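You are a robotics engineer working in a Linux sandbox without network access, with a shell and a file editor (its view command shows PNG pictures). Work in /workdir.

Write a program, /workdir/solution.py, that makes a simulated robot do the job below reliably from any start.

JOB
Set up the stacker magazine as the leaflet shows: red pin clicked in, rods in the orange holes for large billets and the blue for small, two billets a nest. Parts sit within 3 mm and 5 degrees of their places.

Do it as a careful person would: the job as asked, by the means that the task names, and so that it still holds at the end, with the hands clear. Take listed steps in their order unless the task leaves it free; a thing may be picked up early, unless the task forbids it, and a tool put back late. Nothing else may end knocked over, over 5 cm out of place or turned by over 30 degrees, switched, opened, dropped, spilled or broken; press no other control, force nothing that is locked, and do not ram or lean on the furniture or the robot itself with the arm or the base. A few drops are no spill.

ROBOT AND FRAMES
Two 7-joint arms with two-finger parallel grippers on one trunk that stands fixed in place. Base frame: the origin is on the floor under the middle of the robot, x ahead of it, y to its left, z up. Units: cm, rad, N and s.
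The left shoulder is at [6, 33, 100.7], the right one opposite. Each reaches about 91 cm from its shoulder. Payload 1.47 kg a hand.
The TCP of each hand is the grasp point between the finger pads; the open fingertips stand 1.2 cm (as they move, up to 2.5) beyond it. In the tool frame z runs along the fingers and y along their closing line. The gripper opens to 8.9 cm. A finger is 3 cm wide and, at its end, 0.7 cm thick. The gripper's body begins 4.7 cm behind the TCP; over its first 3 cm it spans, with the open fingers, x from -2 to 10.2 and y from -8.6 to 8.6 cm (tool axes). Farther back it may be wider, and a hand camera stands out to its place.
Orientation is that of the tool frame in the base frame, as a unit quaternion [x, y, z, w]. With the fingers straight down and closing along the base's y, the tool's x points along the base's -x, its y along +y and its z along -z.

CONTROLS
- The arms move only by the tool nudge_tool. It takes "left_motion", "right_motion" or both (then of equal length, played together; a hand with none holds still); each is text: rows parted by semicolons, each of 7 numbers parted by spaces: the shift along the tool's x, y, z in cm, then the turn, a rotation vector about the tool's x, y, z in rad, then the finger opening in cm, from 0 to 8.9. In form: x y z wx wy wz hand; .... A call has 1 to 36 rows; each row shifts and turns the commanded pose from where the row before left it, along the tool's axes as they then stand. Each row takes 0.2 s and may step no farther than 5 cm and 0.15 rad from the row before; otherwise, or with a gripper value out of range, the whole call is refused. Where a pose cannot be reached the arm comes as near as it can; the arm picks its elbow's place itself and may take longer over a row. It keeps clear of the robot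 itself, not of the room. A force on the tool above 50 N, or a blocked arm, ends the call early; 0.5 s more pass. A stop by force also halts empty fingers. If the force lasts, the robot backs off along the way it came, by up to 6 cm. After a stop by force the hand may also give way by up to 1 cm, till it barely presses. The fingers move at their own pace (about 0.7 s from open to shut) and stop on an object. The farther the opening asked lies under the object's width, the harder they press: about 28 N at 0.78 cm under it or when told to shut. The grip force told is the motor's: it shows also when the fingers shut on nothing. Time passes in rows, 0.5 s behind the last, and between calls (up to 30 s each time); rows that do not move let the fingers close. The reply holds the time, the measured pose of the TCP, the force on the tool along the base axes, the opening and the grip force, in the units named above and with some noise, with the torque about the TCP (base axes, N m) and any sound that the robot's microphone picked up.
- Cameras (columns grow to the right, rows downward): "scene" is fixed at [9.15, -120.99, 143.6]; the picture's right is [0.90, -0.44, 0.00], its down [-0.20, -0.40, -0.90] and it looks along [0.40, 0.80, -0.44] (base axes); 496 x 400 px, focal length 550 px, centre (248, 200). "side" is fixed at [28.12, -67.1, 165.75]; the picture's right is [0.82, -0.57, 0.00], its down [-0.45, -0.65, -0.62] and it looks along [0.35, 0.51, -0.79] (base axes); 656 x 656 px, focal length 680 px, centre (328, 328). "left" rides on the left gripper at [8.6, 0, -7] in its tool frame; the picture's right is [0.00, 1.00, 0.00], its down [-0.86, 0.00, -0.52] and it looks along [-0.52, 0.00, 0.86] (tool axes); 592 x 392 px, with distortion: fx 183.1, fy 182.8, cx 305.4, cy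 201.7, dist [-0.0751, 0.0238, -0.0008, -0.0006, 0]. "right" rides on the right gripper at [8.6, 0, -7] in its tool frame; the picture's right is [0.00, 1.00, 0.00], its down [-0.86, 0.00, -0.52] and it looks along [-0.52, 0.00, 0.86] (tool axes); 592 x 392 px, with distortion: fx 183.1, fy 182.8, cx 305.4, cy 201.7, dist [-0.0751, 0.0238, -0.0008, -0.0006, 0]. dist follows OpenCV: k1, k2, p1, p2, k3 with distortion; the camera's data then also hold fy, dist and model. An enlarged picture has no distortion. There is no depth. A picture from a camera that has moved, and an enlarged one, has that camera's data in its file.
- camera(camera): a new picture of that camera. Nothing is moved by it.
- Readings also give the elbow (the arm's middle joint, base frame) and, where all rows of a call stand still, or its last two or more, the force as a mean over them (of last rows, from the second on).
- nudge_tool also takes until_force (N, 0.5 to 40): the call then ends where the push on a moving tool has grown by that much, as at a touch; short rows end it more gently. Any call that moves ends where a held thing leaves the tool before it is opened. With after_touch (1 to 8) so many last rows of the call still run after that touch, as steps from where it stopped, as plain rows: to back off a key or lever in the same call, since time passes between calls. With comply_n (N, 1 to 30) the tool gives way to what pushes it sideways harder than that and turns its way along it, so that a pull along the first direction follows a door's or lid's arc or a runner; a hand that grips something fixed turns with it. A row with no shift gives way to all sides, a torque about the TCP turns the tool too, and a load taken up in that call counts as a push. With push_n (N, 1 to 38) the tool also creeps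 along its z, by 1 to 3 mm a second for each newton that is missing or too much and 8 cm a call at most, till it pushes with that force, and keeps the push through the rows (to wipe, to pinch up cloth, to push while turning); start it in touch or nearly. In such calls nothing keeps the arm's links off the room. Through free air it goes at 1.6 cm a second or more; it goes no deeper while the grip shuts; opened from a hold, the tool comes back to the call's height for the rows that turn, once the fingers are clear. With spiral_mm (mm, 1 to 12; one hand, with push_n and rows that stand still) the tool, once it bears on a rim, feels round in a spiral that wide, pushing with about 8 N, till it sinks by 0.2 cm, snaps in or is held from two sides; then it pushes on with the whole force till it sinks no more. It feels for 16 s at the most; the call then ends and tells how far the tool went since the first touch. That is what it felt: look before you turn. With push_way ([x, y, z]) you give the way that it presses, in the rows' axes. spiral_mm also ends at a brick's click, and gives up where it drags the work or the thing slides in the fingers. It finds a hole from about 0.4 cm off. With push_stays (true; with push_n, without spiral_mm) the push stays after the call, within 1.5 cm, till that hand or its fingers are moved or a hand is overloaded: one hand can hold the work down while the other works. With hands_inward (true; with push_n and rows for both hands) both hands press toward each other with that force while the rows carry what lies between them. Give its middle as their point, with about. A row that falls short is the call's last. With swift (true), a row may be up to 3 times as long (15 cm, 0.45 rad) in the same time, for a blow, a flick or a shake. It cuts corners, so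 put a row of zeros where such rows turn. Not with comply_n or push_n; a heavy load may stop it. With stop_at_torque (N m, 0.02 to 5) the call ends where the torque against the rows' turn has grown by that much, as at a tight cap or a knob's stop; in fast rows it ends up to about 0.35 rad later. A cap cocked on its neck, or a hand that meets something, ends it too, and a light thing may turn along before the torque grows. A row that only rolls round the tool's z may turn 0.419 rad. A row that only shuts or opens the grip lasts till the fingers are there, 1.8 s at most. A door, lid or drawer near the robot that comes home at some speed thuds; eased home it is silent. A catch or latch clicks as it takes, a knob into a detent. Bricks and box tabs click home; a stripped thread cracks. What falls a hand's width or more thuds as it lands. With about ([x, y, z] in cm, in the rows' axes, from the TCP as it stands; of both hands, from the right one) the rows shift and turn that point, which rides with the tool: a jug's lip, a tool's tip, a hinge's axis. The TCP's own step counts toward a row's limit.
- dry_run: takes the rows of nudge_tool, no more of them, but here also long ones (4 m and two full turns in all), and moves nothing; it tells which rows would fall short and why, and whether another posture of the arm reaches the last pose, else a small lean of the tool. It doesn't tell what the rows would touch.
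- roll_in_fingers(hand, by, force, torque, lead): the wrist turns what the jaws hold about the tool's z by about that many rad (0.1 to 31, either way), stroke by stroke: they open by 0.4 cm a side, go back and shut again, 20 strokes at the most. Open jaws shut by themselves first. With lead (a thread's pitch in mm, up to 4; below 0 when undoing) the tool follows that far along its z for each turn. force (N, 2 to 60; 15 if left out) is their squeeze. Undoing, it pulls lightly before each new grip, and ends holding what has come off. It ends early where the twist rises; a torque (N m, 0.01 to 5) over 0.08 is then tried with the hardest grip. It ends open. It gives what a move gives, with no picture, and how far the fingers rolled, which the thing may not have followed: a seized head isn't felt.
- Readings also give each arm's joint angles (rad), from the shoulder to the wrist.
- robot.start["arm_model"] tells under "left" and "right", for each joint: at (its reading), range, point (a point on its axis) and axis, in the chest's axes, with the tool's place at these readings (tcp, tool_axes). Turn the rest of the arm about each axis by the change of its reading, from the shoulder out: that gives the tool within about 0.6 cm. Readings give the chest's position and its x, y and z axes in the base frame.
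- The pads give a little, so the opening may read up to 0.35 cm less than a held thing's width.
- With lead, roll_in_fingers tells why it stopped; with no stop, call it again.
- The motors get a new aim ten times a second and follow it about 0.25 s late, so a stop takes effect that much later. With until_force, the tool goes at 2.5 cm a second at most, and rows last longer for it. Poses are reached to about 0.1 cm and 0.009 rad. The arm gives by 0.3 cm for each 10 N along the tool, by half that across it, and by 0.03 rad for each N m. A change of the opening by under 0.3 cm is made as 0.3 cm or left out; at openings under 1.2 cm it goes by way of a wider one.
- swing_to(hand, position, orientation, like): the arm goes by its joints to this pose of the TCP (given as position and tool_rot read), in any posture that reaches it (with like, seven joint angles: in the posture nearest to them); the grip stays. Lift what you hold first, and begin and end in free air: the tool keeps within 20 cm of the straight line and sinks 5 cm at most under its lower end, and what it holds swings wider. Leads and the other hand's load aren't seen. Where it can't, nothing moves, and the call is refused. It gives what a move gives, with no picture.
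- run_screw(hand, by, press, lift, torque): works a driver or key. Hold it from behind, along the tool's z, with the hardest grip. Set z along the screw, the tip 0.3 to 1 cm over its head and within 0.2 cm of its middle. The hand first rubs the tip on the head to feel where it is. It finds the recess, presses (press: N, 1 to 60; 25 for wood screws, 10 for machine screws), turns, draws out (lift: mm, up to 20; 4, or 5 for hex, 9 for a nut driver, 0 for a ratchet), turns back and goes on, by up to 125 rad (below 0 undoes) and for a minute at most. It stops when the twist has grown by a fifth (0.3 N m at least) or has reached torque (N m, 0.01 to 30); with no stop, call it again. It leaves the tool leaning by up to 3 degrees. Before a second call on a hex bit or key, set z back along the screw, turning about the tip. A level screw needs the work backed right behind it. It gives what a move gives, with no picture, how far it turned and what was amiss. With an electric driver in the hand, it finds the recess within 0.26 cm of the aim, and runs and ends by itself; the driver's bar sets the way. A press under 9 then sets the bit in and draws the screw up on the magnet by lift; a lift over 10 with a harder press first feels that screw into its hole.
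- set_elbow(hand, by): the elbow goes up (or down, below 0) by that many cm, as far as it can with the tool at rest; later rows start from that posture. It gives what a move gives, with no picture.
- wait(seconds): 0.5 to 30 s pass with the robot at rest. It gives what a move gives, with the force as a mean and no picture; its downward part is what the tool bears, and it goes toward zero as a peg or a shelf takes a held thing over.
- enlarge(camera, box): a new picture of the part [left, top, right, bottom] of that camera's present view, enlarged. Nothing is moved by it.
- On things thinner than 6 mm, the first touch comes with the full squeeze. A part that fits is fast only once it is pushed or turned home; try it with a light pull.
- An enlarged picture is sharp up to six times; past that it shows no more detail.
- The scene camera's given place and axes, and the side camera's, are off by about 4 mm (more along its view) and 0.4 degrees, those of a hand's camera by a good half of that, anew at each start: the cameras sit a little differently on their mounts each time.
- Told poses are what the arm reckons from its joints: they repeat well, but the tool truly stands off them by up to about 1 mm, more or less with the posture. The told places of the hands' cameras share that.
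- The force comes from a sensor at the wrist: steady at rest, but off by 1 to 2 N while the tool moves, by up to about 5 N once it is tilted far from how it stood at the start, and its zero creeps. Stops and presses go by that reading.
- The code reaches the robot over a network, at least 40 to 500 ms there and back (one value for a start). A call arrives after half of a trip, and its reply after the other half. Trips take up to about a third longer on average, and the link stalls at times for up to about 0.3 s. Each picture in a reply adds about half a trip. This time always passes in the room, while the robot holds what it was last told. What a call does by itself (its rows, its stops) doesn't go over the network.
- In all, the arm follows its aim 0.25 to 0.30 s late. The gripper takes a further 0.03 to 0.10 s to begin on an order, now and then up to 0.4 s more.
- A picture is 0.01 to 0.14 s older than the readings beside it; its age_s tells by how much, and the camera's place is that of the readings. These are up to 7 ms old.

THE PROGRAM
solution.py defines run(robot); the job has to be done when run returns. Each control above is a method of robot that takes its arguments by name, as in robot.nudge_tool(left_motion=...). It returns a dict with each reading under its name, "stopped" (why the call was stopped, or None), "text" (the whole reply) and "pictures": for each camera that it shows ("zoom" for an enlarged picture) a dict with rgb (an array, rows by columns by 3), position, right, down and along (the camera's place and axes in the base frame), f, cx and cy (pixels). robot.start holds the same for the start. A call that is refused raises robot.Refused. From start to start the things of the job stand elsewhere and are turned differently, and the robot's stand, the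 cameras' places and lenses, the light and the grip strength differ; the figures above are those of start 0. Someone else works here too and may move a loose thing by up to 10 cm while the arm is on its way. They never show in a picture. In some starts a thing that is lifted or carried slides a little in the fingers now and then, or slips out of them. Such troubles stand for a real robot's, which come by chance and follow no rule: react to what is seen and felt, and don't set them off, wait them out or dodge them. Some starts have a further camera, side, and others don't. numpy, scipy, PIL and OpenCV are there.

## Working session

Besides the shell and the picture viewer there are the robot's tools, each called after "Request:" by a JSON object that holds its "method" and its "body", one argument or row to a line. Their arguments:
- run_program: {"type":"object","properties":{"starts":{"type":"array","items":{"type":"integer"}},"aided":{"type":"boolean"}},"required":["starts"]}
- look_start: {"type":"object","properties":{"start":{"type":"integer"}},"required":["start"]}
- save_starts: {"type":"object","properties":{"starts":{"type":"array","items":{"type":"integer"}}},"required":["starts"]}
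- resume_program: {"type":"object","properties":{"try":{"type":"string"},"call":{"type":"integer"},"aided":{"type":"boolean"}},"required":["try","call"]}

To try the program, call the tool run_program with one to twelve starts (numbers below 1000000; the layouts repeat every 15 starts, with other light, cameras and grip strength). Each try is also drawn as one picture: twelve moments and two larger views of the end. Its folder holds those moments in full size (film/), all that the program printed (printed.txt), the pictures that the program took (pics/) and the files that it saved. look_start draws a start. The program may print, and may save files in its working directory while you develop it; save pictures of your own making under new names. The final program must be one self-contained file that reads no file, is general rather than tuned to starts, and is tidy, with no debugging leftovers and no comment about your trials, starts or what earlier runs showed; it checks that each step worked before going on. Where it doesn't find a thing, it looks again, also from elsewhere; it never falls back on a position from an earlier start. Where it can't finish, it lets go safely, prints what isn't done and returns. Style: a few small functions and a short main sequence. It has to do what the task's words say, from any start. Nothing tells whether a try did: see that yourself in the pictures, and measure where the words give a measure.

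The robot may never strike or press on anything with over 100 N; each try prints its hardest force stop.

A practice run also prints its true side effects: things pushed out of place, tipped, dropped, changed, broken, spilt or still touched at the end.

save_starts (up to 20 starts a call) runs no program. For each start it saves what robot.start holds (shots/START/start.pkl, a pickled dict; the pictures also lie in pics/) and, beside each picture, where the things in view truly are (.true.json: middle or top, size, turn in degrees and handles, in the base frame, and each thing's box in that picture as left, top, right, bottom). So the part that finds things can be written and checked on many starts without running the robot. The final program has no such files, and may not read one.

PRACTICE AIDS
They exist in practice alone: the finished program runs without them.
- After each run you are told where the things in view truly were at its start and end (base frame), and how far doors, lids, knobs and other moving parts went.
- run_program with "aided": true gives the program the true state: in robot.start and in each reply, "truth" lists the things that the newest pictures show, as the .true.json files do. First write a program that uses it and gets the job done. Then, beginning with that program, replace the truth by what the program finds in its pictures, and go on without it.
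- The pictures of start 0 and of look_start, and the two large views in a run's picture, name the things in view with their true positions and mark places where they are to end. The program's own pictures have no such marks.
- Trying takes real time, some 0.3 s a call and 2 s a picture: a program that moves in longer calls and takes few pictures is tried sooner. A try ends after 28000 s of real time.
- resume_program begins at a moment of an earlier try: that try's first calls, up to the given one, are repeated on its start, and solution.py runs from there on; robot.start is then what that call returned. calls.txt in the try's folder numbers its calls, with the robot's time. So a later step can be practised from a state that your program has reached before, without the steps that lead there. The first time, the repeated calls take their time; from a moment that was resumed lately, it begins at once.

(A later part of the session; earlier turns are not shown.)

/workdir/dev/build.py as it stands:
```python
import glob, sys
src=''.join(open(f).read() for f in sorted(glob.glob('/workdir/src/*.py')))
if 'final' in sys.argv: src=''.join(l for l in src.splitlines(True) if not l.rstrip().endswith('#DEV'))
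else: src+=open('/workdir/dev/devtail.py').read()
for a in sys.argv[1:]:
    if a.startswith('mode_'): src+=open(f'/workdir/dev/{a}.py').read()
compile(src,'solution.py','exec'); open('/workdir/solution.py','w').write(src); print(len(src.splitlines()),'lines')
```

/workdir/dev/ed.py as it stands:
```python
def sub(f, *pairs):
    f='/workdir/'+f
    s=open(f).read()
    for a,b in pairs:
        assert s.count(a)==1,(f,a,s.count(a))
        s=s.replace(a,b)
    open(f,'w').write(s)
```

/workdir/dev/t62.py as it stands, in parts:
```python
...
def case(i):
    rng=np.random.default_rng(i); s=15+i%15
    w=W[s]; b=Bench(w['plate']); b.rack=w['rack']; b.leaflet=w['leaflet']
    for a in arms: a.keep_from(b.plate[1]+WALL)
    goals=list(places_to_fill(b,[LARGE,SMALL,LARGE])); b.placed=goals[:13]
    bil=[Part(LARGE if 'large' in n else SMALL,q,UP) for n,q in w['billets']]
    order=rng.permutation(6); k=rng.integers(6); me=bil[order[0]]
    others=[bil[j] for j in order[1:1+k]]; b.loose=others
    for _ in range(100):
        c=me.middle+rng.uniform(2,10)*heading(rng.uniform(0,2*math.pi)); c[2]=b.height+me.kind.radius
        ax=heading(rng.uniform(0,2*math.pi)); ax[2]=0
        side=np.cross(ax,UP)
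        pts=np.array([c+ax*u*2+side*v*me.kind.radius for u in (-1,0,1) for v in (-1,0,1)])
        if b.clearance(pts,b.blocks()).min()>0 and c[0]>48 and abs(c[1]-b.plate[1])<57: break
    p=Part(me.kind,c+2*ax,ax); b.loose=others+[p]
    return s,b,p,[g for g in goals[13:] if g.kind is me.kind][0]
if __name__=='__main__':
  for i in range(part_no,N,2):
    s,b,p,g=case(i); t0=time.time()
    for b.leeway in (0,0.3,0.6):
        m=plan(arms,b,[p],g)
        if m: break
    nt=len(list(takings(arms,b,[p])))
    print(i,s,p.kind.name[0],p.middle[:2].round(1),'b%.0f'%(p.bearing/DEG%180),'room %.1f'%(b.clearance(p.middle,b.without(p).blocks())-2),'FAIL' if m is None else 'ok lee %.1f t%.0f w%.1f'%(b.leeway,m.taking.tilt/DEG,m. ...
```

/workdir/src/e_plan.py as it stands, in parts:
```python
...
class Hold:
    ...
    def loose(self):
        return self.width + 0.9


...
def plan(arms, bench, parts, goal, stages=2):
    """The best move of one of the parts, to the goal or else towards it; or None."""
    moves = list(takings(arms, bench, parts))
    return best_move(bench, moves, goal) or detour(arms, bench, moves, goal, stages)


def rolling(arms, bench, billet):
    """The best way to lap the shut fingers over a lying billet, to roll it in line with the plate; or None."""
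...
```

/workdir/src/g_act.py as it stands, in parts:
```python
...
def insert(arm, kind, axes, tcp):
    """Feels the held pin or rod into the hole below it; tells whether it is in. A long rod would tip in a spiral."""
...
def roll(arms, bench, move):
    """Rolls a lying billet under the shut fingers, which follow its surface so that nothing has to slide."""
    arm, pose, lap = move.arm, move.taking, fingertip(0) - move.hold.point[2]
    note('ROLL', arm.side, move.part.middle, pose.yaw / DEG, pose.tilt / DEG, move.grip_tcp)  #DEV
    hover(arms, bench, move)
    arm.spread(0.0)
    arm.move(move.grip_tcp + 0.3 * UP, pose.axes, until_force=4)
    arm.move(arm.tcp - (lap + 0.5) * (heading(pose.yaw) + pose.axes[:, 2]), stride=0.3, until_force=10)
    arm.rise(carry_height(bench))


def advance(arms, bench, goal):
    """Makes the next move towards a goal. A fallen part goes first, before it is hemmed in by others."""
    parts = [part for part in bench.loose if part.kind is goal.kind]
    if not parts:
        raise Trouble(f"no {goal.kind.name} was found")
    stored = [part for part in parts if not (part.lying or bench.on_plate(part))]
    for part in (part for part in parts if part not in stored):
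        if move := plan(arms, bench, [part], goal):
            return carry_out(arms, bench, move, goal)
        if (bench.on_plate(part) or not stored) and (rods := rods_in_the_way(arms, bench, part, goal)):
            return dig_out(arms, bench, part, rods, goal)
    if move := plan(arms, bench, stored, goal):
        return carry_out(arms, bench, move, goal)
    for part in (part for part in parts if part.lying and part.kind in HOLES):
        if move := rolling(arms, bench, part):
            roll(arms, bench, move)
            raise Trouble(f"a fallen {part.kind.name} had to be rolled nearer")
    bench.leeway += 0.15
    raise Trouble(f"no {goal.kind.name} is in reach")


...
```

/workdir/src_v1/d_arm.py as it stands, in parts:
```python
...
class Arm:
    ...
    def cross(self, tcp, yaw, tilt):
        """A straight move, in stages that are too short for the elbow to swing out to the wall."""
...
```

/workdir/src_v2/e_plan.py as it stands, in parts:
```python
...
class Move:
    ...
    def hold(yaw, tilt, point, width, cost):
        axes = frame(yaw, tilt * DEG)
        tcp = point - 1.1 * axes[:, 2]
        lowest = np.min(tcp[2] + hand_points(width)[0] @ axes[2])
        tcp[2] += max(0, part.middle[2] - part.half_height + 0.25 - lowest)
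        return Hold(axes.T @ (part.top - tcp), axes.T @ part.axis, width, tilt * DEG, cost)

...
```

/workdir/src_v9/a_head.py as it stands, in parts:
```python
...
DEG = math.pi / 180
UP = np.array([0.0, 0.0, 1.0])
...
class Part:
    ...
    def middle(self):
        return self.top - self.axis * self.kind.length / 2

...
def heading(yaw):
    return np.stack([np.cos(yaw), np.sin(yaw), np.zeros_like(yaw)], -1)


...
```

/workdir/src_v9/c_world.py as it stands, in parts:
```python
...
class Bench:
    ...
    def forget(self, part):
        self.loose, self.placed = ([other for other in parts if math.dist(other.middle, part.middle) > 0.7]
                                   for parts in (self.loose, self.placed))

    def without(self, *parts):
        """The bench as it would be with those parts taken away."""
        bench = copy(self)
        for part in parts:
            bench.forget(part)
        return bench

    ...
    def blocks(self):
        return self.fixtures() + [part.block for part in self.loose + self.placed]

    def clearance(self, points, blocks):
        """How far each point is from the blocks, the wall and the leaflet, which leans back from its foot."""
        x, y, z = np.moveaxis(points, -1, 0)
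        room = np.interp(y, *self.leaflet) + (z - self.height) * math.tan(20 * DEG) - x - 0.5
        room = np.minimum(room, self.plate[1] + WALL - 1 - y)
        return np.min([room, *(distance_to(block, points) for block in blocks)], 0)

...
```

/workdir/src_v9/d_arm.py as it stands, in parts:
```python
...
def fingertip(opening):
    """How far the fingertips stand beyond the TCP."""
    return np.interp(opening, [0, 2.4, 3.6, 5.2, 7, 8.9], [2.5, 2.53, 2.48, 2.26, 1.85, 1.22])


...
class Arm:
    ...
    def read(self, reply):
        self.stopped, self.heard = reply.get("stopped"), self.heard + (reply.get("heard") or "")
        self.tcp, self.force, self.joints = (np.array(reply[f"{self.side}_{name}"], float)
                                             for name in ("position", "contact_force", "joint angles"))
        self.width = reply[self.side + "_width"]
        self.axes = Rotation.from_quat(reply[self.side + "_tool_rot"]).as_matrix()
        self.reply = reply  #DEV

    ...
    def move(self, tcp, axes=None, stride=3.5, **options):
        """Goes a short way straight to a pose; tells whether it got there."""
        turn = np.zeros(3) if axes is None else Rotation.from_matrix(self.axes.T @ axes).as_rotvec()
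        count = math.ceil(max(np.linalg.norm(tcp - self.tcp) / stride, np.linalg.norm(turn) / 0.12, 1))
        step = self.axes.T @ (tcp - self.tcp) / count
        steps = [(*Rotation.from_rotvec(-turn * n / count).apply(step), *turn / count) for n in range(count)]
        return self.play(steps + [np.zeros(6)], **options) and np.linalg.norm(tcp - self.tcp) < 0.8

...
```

Request:
{"method": "resume_program", "body": {
  "try": "035_start411",
  "call": 495
}}

```text
start 411: the program ran to its end; ended at 1428 s after 209 calls; force stops 0; side effects: none; picture: runs/038_start411/film.png
truly, at the start (base frame, cm): guide rod middle [63.1, 33.6, 78.9], turned -90.0 degrees; guide rod middle [63.1, 29.0, 78.9], turned -90.0 degrees; guide rod middle [63.1, 24.4, 78.9], turned -90.0 degrees; guide rod middle [67.7, 33.6, 78.9], turned -90.0 degrees; guide rod middle [67.7, 29.0, 78.9], turned -90.0 degrees; guide rod middle [67.7, 24.4, 78.9], turned -90.0 degrees; guide rod middle [72.3, 33.6, 78.9], turned -90.0 degrees; guide rod middle [72.3, 29.0, 78.9], turned -90.0 degrees; guide rod middle [72.3, 24.4, 78.9], turned -90.0 degrees; guide rod middle [76.9, 33.6, 78.9], turned -90.0 degrees; guide rod middle [76.9, 29.0, 78.9], turned -90.0 degrees; guide rod middle [76.9, 24.4, 78.9], turned -90.0 degrees; large billet middle [58.0, -39.0, 76.0], turned -158.0 degrees; small billet middle [70.0, -52.6, 76.0], turned 138.0 degrees; large billet middle [77.0, -39.4, 76.0], turned 51.0 degrees; large billet middle [58.1, -54.2, 76.0], turned 42.0 degrees
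truly, at the end (base frame, cm): guide rod middle [70.2, -5.3, 79.7], turned -81.0 degrees; guide rod middle [75.3, -15.1, 79.7], turned -120.0 degrees; guide rod middle [72.0, -18.3, 79.7], turned -120.0 degrees; guide rod middle [73.9, -5.4, 79.7], turned -86.0 degrees; guide rod middle [72.0, -11.7, 79.7], turned -119.0 degrees; guide rod middle [68.7, -15.0, 79.7], turned -120.0 degrees; guide rod middle [72.0, 4.6, 79.7], turned -103.0 degrees; guide rod middle [73.8, -1.7, 79.7], turned -113.0 degrees; guide rod middle [70.2, -1.8, 79.7], turned -80.0 degrees; guide rod middle [75.3, 8.0, 79.7], turned -101.0 degrees; guide rod middle [72.0, 11.3, 79.7], turned -100.0 degrees; guide rod middle [68.6, 8.0, 79.7], turned -101.0 degrees; large billet middle [71.8, 7.9, 79.2], turned -102.0 degrees; small billet middle [72.0, -3.6, 79.2], turned 149.0 degrees; large billet middle [71.7, 8.1, 83.2], turned 101.0 degrees; large billet middle [71.8, -15.0, 79.2], turned 101.0 degrees
Looking again: a fallen small billet had to be rolled nearer
Looking again: a fallen small billet had to be rolled nearer
Looking again: a fallen small billet had to be rolled nearer
Looking again: a fallen small billet had to be rolled nearer
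```

```bash
cd /workdir; grep -vE "swing|shot|stock|circle" runs/038_start411/log.txt | cut -c1-190 | head -90
```

```text
ROLL right [ 87.5 -24.9  75.8] 20.89 55.0 [ 88.4  -25.84  79.48]
      #5 t914 r [ 88.35 -25.83  91.02] y21 t55 w0.00/0.0 F [ 1.  2. -1.]  E-36
      #6 t919 r [ 88.48 -25.85  79.81] y21 t55 w0.00/0.0 F [ 1.  2. -1.] {'until_force': 4} E-37
      #7 t922 r [ 86.29 -26.64  80.56] y21 t55 w0.00/0.0 F [ 1.  2. -1.] {'until_force': 10} E-39
      #8 t924 r [ 86.19 -26.7   91.01] y21 t55 w0.00/0.0 F [ 2.  2. -1.]  E-38
TROUBLE a fallen small billet had to be rolled nearer
      #9 t926 r [ 86.2  -26.61  94.7 ] y21 t55 w0.00/0.0 F [ 2.  2. -1.]  E-38
      #12 t932 r [ 62.04 -17.54 106.66] y0 t30 w8.88/8.9 F [ 1.  1. -1.]  E-31
FOUND small billet 0.78 [ 86.61 -25.23  75.8 ] b109 e0
SURVEYED 12 missing [0, 0, 0, 0] odd []
ROLL right [ 86.61 -25.23  75.8 ] 19.27 55.0 [ 88.01 -26.01  79.08]
      #45 t1016 r [ 87.98 -25.97  90.99] y19 t55 w0.00/0.0 F [ 2.  2. -1.]  E-36
      #46 t1022 r [ 88.05 -26.02  79.37] y19 t55 w0.00/0.0 F [ 1.  2. -1.] {'until_force': 4} E-37
      #47 t1026 r [ 84.61 -27.18  80.57] y19 t55 w0.00/0.0 F [ 2.  2. -1.] {'until_force': 10} E-40
      #48 t1028 r [ 84.61 -27.2   91.01] y19 t55 w0.00/0.0 F [ 2.  2. -1.]  E-39
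TROUBLE a fallen small billet had to be rolled nearer
      #49 t1029 r [ 84.57 -27.3   94.61] y19 t55 w0.00/0.0 F [ 2.  2. -0.]  E-38
      #52 t1035 r [ 62.01 -17.53 106.7 ] y0 t30 w8.88/8.9 F [ 1.  1. -1.]  E-31
FOUND small billet 0.79 [ 86.03 -25.33  75.8 ] b105 e0
SURVEYED 12 missing [0, 0, 0, 0] odd []
ROLL right [ 86.03 -25.33  75.8 ] 15.28 55.0 [ 87.38 -26.2   79.08]
      #85 t1119 r [ 87.33 -26.21  90.98] y15 t55 w0.00/0.0 F [ 2.  2. -1.]  E-36
      #86 t1125 r [ 87.4  -26.25  79.45] y15 t55 w0.00/0.0 F [ 2.  2. -1.] {'until_force': 4} E-36
      #87 t1129 r [ 83.84 -27.22  80.56] y15 t55 w0.00/0.0 F [ 2.  2. -1.] {'until_force': 10} E-38
      #88 t1131 r [ 83.88 -27.15  90.91] y15 t55 w0.00/0.0 F [ 1.  2. -1.]  E-37
TROUBLE a fallen small billet had to be rolled nearer
      #89 t1133 r [ 83.88 -27.22  94.8 ] y15 t55 w0.00/0.0 F [ 2.  2. -1.]  E-37
      #92 t1138 r [ 62.02 -17.54 106.66] y-0 t30 w8.83/8.9 F [ 1.  1. -1.]  E-31
FOUND small billet 0.77 [ 84.59 -25.78  75.8 ] b105 e0
SURVEYED 12 missing [0, 0, 0, 0] odd []
ROLL right [ 84.59 -25.78  75.8 ] 14.94 55.0 [ 87.52 -26.24  77.93]
      #124 t1223 r [ 87.48 -26.26  90.98] y15 t55 w0.00/0.0 F [ 2.  2. -1.]  E-35
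      #125 t1230 r [ 87.47 -26.25  78.18] y15 t55 w0.00/0.0 F [ 2.  2. -1.] {'until_force': 4} E-36
      #126 t1236 r [ 80.42 -28.18  80.54] y15 t55 w0.00/0.0 F [ 2.  2. -1.] {'until_force': 10} E-40
      #127 t1238 r [ 80.43 -28.2   90.99] y15 t55 w0.00/0.0 F [ 2.  2. -1.]  E-39
TROUBLE a fallen small billet had to be rolled nearer
      #128 t1239 r [ 80.45 -28.19  94.62] y15 t55 w0.00/0.0 F [ 2.  2. -1.]  E-39
      #131 t1246 r [ 62.06 -17.57 106.65] y-0 t30 w8.88/8.9 F [ 2.  1. -1.]  E-31
FOUND small billet 0.78 [ 82.05 -26.49  75.8 ] b103 e0
SURVEYED 12 missing [0, 0, 0, 0] odd []
MOVE right small billet [ 82.51 -28.44  75.8 ] y-0 t20 w 4.1 -> [58.89 -4.94 75.8 ] y32 t20 rise 0.0 cost 8.51 STAGE real 513
      #163 t1334 r [ 81.69 -26.53  81.03] y0 t20 w6.29/6.3 F [ 1.  1. -1.] {'until_force': 8} E-30
      #164 t1336 r [ 81.65 -26.5   77.02] y-0 t20 w6.29/6.3 F [ 1.  1. -0.] {'until_force': 6} E-30
      #165 t1338 r [ 81.67 -26.51  77.07] y-0 t20 w4.01/3.2 F [ 2.  1. -1.]  E-30
      #166 t1340 r [ 81.66 -26.48  90.97] y-0 t20 w4.01/3.2 F [ 1.  1. -2.]  E-31
      #169 t1347 r [57.04 -3.77 90.99] y32 t20 w4.01/3.2 F [ 1.  1. -2.]  E-27
      #170 t1353 r [57.18 -3.73 77.13] y32 t20 w4.01/3.2 F [ 1.  1. -2.] {'until_force': 6} E-24
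   put: short by [0.03 0.   0.06]
      #171 t1354 r [57.18 -3.72 77.11] y32 t20 w4.97/5.0 F [ 1.  1. -1.]  E-24
      #172 t1356 r [57.21 -3.75 91.02] y32 t20 w4.97/5.0 F [ 1.  1. -0.]  E-27
      #175 t1363 r [55.98 -1.95 91.01] y135 t-25 w7.75/7.8 F [ 1.  1. -0.]  E-22
MOVE right small billet [56.07 -2.12 75.8 ] y135 t-25 w 3.6 -> [71.98 -3.53 85.2 ] y-0 t65 rise 1.0 cost 10.73  real 553
      #176 t1368 r [55.91 -2.03 81.1 ] y135 t-25 w5.76/5.8 F [ 1.  1. -0.] {'until_force': 8} E-19
      #177 t1371 r [55.99 -2.01 77.13] y135 t-25 w5.76/5.8 F [ 1.  1. -0.] {'until_force': 6} E-18
      #178 t1372 r [55.99 -2.   77.16] y135 t-25 w3.55/2.7 F [ 1.  0. -0.]  E-18
      #179 t1374 r [55.97 -1.93 91.01] y135 t-25 w3.55/2.7 F [ 1.  1. -2.]  E-22
      #184 t1383 r [70.63 -3.52 90.99] y0 t65 w3.55/2.7 F [ 2.  2. -2.]  E-18
   aim: held off (tool) [0. 0. 0.] drift [0. 0. 0.]
      #186 t1385 r [70.63 -3.53 91.01] y0 t65 w3.55/2.7 F [ 2.  3. -1.]  E-18
      #187 t1388 r [70.61 -3.58 86.33] y-0 t65 w3.55/2.7 F [ 2.  2. -2.] {'until_force': 6} E-17
   put: short by [-0.01 -0.05  0.  ]
      #188 t1390 r [70.62 -3.58 86.32] y-0 t65 w4.49/4.5 F [ 2.  2. -1.]  E-17
      #189 t1391 r [70.62 -3.55 91.02] y-0 t65 w4.49/4.5 F [ 2.  2. -0.]  E-17
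      #193 t1398 r [ 70.82 -29.51  90.96] y0 t30 w8.88/8.9 F [ 1.  2. -1.]  E-32
MOVE right large billet [ 71.43 -29.52  78.  ] y-0 t30 w 5.2 -> [ 71.98 -15.03  85.2 ] y45 t30 rise 0.2 cost 4.97  real 599
      #195 t1404 r [ 70.84 -29.49  82.52] y0 t30 w7.39/7.4 F [ 2.  1. -1.] {'until_force': 8} E-31
      #197 t1408 r [ 70.86 -29.55  78.41] y0 t30 w7.39/7.4 F [ 1.  2. -1.] {'until_force': 6} E-31
      #198 t1410 r [ 70.85 -29.54  78.42] y-0 t30 w5.11/4.3 F [ 1.  2. -1.]  E-31
      #199 t1412 r [ 70.83 -29.55  90.99] y-0 t30 w5.11/4.3 F [ 1.  2. -3.]  E-32
      #201 t1415 r [ 71.58 -15.42  90.99] y45 t30 w5.11/4.3 F [ 1.  1. -3.]  E-31
   aim: held off (tool) [-0.    0.01 -0.  ] drift [0. 0. 0.]
      #203 t1417 r [ 71.57 -15.41  91.01] y45 t30 w5.11/4.3 F [ 1.  1. -3.]  E-31
      #204 t1420 r [ 71.49 -15.48  85.85] y45 t30 w5.11/4.3 F [ 1.  1. -3.] {'until_force': 6} E-31
   put: short by [-0.08 -0.05 -0.02]
      #205 t1422 r [ 71.51 -15.48  85.89] y45 t30 w6.05/6.1 F [ 1.  2. -1.]  E-31
      #206 t1423 r [ 71.49 -15.49  90.98] y45 t30 w6.05/6.1 F [ 1.  2. -1.]  E-31
      #208 t1425 r [ 71.57 -15.48  94.75] y45 t30 w6.05/6.1 F [ 1.  2. -1.]  E-31
```

View /workdir/runs/038_start411/film.png

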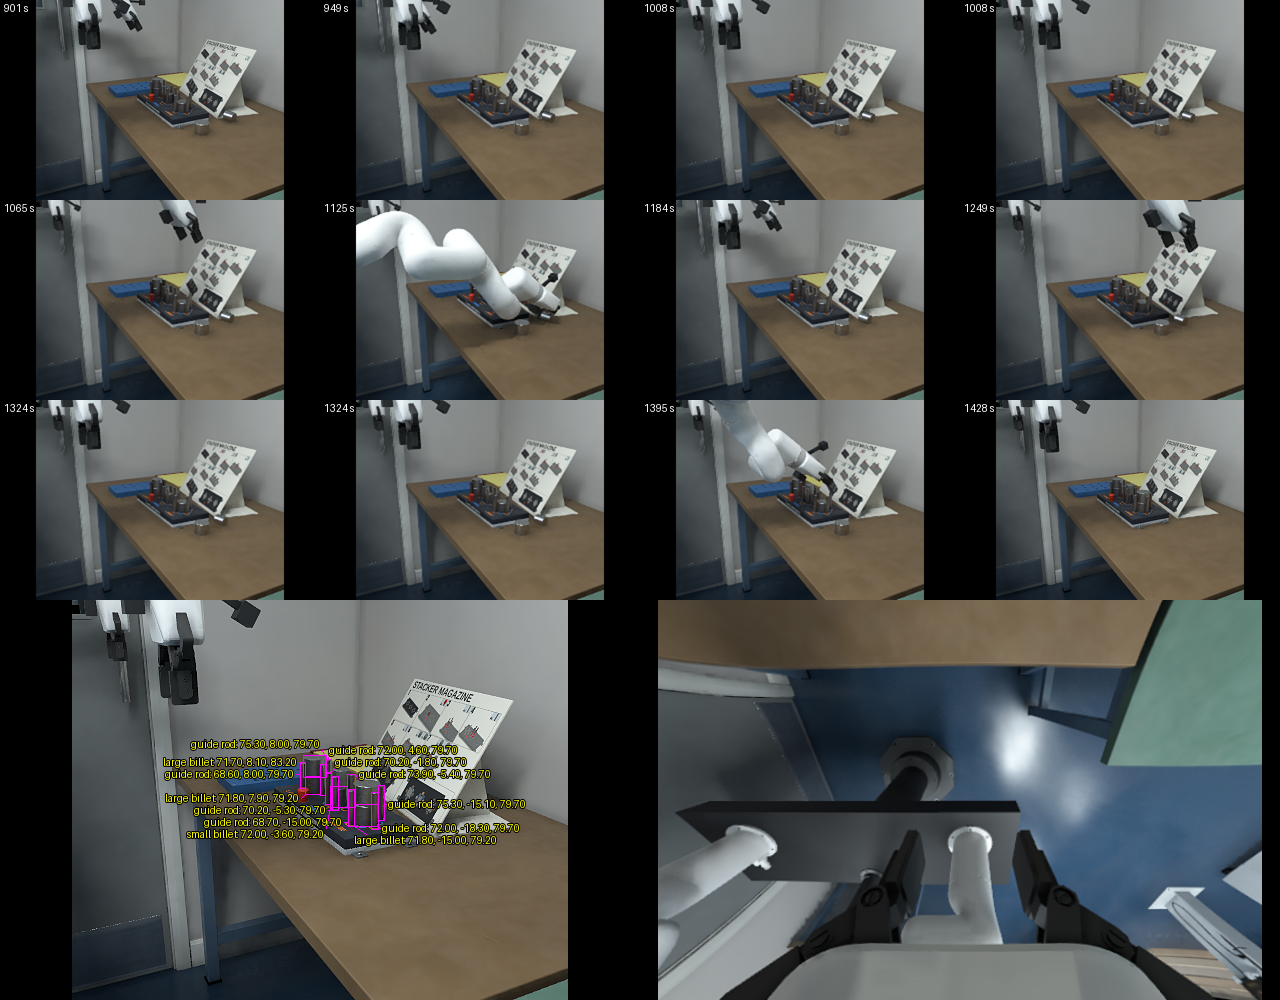

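```bash
cd /workdir; python - <<'E'
import sys; sys.path.insert(0,'dev')
from ed import sub
sub('src/g_act.py',("arm.move(move.grip_tcp + 0.3 * UP, pose.axes, until_force=4)","arm.move(move.grip_tcp, pose.axes, until_force=3)"),
('''f"a fallen {part.kind.name} had to be rolled nearer"''','''f"a fallen {part.kind.name} had to be rolled away from x = {part.middle[0]:.0f}"'''))
t=open('dev/t62.py').read()
t=t[:t.index("if __name__")].replace("rng.uniform(2,10)","rng.uniform(2,16)")+'''if __name__=='__main__':
  for i in range(1000+part_no,1000+N,2):
    s,b,p,g=case(i); t0=time.time(); p0=p; rolls=0; lee=0
    while lee<0.7 and rolls<9:
        b.leeway=lee; m=plan(arms,b,[p],g)
        if m: break
        r=rolling(arms,b,p)
        if r:
            n=np.cross(p.axis,UP); n*=np.sign(n@heading(r.taking.yaw)); b.forget(p); p=replace(p,top=p.top-(fingertip(0)-r.hold.point[2])*n); b.loose.append(p); rolls+=1
        else: lee+=0.3
    print(i,s,p.kind.name[0],p0.middle[:2].round(1),'b%.0f'%(p.bearing/DEG%180),'plate y %.1f'%b.plate[1],'room %.1f'%(b.clearance(p0.middle,b.without(p).blocks())-2),'FAIL' if m is None else 'ok lee %.1f t%.0f w%.1f'%(b.leeway,m.taking.tilt/DEG,m.hold.width),'ROLLS %d'%rolls if rolls else '',p.middle[:2].round(1),'%.0fs'%(time.time()-t0),flush=True)
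'''
open('dev/t62.py','w').write(t)
E
(timeout 560 python dev/t62.py 0 400 > tmp/a0.txt & timeout 560 python dev/t62.py 1 400 > tmp/a1.txt; wait); cat tmp/a0.txt tmp/a1.txt | wc -l; grep -hE "FAIL|ROLLS|lee 0.[36]" tmp/a0.txt tmp/a1.txt
```

```text
400
1092 27 l [89.4 -3.8] b123 plate y 1.5 room 1.5 FAIL  [89.4 -3.8] 1s
1108 28 l [ 95.4 -42.4] b9 plate y -13.6 room 16.8 FAIL  [ 95.4 -42.4] 1s
1196 26 l [ 92.1 -58.1] b122 plate y -8.5 room 30.2 FAIL  [ 92.1 -58.1] 1s
1202 17 l [ 87.1 -14.6] b121 plate y -3.5 room 2.8 ok lee 0.0 t30 w4.0 ROLLS 1 [ 84.9 -15.9] 6s
1272 27 s [ 89.5 -24.7] b87 plate y 1.5 room 9.4 ok lee 0.0 t30 w4.0 ROLLS 1 [ 86.  -24.5] 7s
1278 18 s [ 91.6 -51.4] b67 plate y -8.5 room 17.5 FAIL  [ 91.6 -51.4] 1s
1296 21 s [ 82.8 -25.9] b135 plate y -3.6 room 3.0 ok lee 0.0 t-15 w3.6 ROLLS 1 [ 80.3 -28.4] 1s
1314 24 l [ 95.8 -34.6] b102 plate y -8.7 room 15.7 FAIL  [ 95.8 -34.6] 1s
1362 27 l [83.5 -3.2] b179 plate y 1.5 room 1.5 ok lee 0.3 t30 w5.2 ROLLS 1 [83.4 -4. ] 7s
1007 17 l [86.4 -3.1] b129 plate y -3.5 room 2.9 ok lee 0.0 t30 w4.0 ROLLS 3 [82.7 -6.1] 7s
1017 27 l [83.5 -2. ] b40 plate y 1.5 room 1.6 FAIL ROLLS 2 [82.  -0.2] 1s
1037 17 s [ 91.3 -31.4] b125 plate y -3.5 room 13.0 ok lee 0.0 t45 w3.6 ROLLS 2 [ 88.  -33.8] 7s
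1057 22 l [ 88.6 -38.3] b61 plate y 11.4 room 28.9 ok lee 0.0 t45 w5.2 ROLLS 1 [ 85.5 -36.6] 6s
1063 28 l [ 96.6 -36.2] b126 plate y -13.6 room 15.2 FAIL  [ 96.6 -36.2] 1s
1157 17 s [ 83.3 -12.6] b110 plate y -3.5 room 1.2 ok lee 0.3 t30 w4.0  [ 83.3 -12.6] 7s
1165 25 l [ 86.7 -37.9] b130 plate y -8.6 room 10.2 ok lee 0.0 t-25 w5.2 ROLLS 1 [ 84.1 -40.2] 1s
1167 27 s [101.3 -32.5] b75 plate y 1.5 room 22.3 FAIL  [101.3 -32.5] 1s
1197 27 s [ 93.8 -26.3] b102 plate y 1.5 room 13.8 FAIL  [ 93.8 -26.3] 1s
1247 17 l [ 84.2 -13.2] b174 plate y -3.5 room 2.2 ok lee 0.0 t20 w5.2 ROLLS 1 [ 83.9 -15.6] 7s
1257 27 l [ 85.  -30.5] b146 plate y 1.5 room 1.0 ok lee 0.0 t-25 w5.2 ROLLS 1 [ 84.2 -31.8] 0s
1393 28 l [ 94.6 -35. ] b122 plate y -13.6 room 13.0 FAIL  [ 94.6 -35. ] 1s
```

```bash
cd /workdir; rm -rf src_v10; cp -r src src_v10; python dev/build.py final; cp solution.py tmp/solution_v10_final.py; awk 'length>120' solution.py | wc -l; sed -n '/^def roll(/,/^def fill/p' solution.py
```

```text
1447 lines
0
def roll(arms, bench, move):
    """Rolls a lying billet under the shut fingers, which follow its surface so that nothing has to slide."""
    arm, pose, lap = move.arm, move.taking, fingertip(0) - move.hold.point[2]
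    hover(arms, bench, move)
    arm.spread(0.0)
    arm.move(move.grip_tcp, pose.axes, until_force=3)
    arm.move(arm.tcp - (lap + 0.5) * (heading(pose.yaw) + pose.axes[:, 2]), stride=0.3, until_force=10)
    arm.rise(carry_height(bench))


def advance(arms, bench, goal):
    """Makes the next move towards a goal. A fallen part goes first, before it is hemmed in by others."""
    parts = [part for part in bench.loose if part.kind is goal.kind]
    if not parts:
        raise Trouble(f"no {goal.kind.name} was found")
    stored = [part for part in parts if not (part.lying or bench.on_plate(part))]
    for part in (part for part in parts if part not in stored):
        if move := plan(arms, bench, [part], goal):
            return carry_out(arms, bench, move, goal)
        if (bench.on_plate(part) or not stored) and (rods := rods_in_the_way(arms, bench, part, goal)):
            return dig_out(arms, bench, part, rods, goal)
    if move := plan(arms, bench, stored, goal):
        return carry_out(arms, bench, move, goal)
    for part in (part for part in parts if part.lying and part.kind in HOLES):
        if move := rolling(arms, bench, part):
            roll(arms, bench, move)
            raise Trouble(f"a fallen {part.kind.name} had to be rolled away from x = {part.middle[0]:.0f}")
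    bench.leeway += 0.15
    raise Trouble(f"no {goal.kind.name} is in reach")


def fill(arms, bench, goals, last):
```

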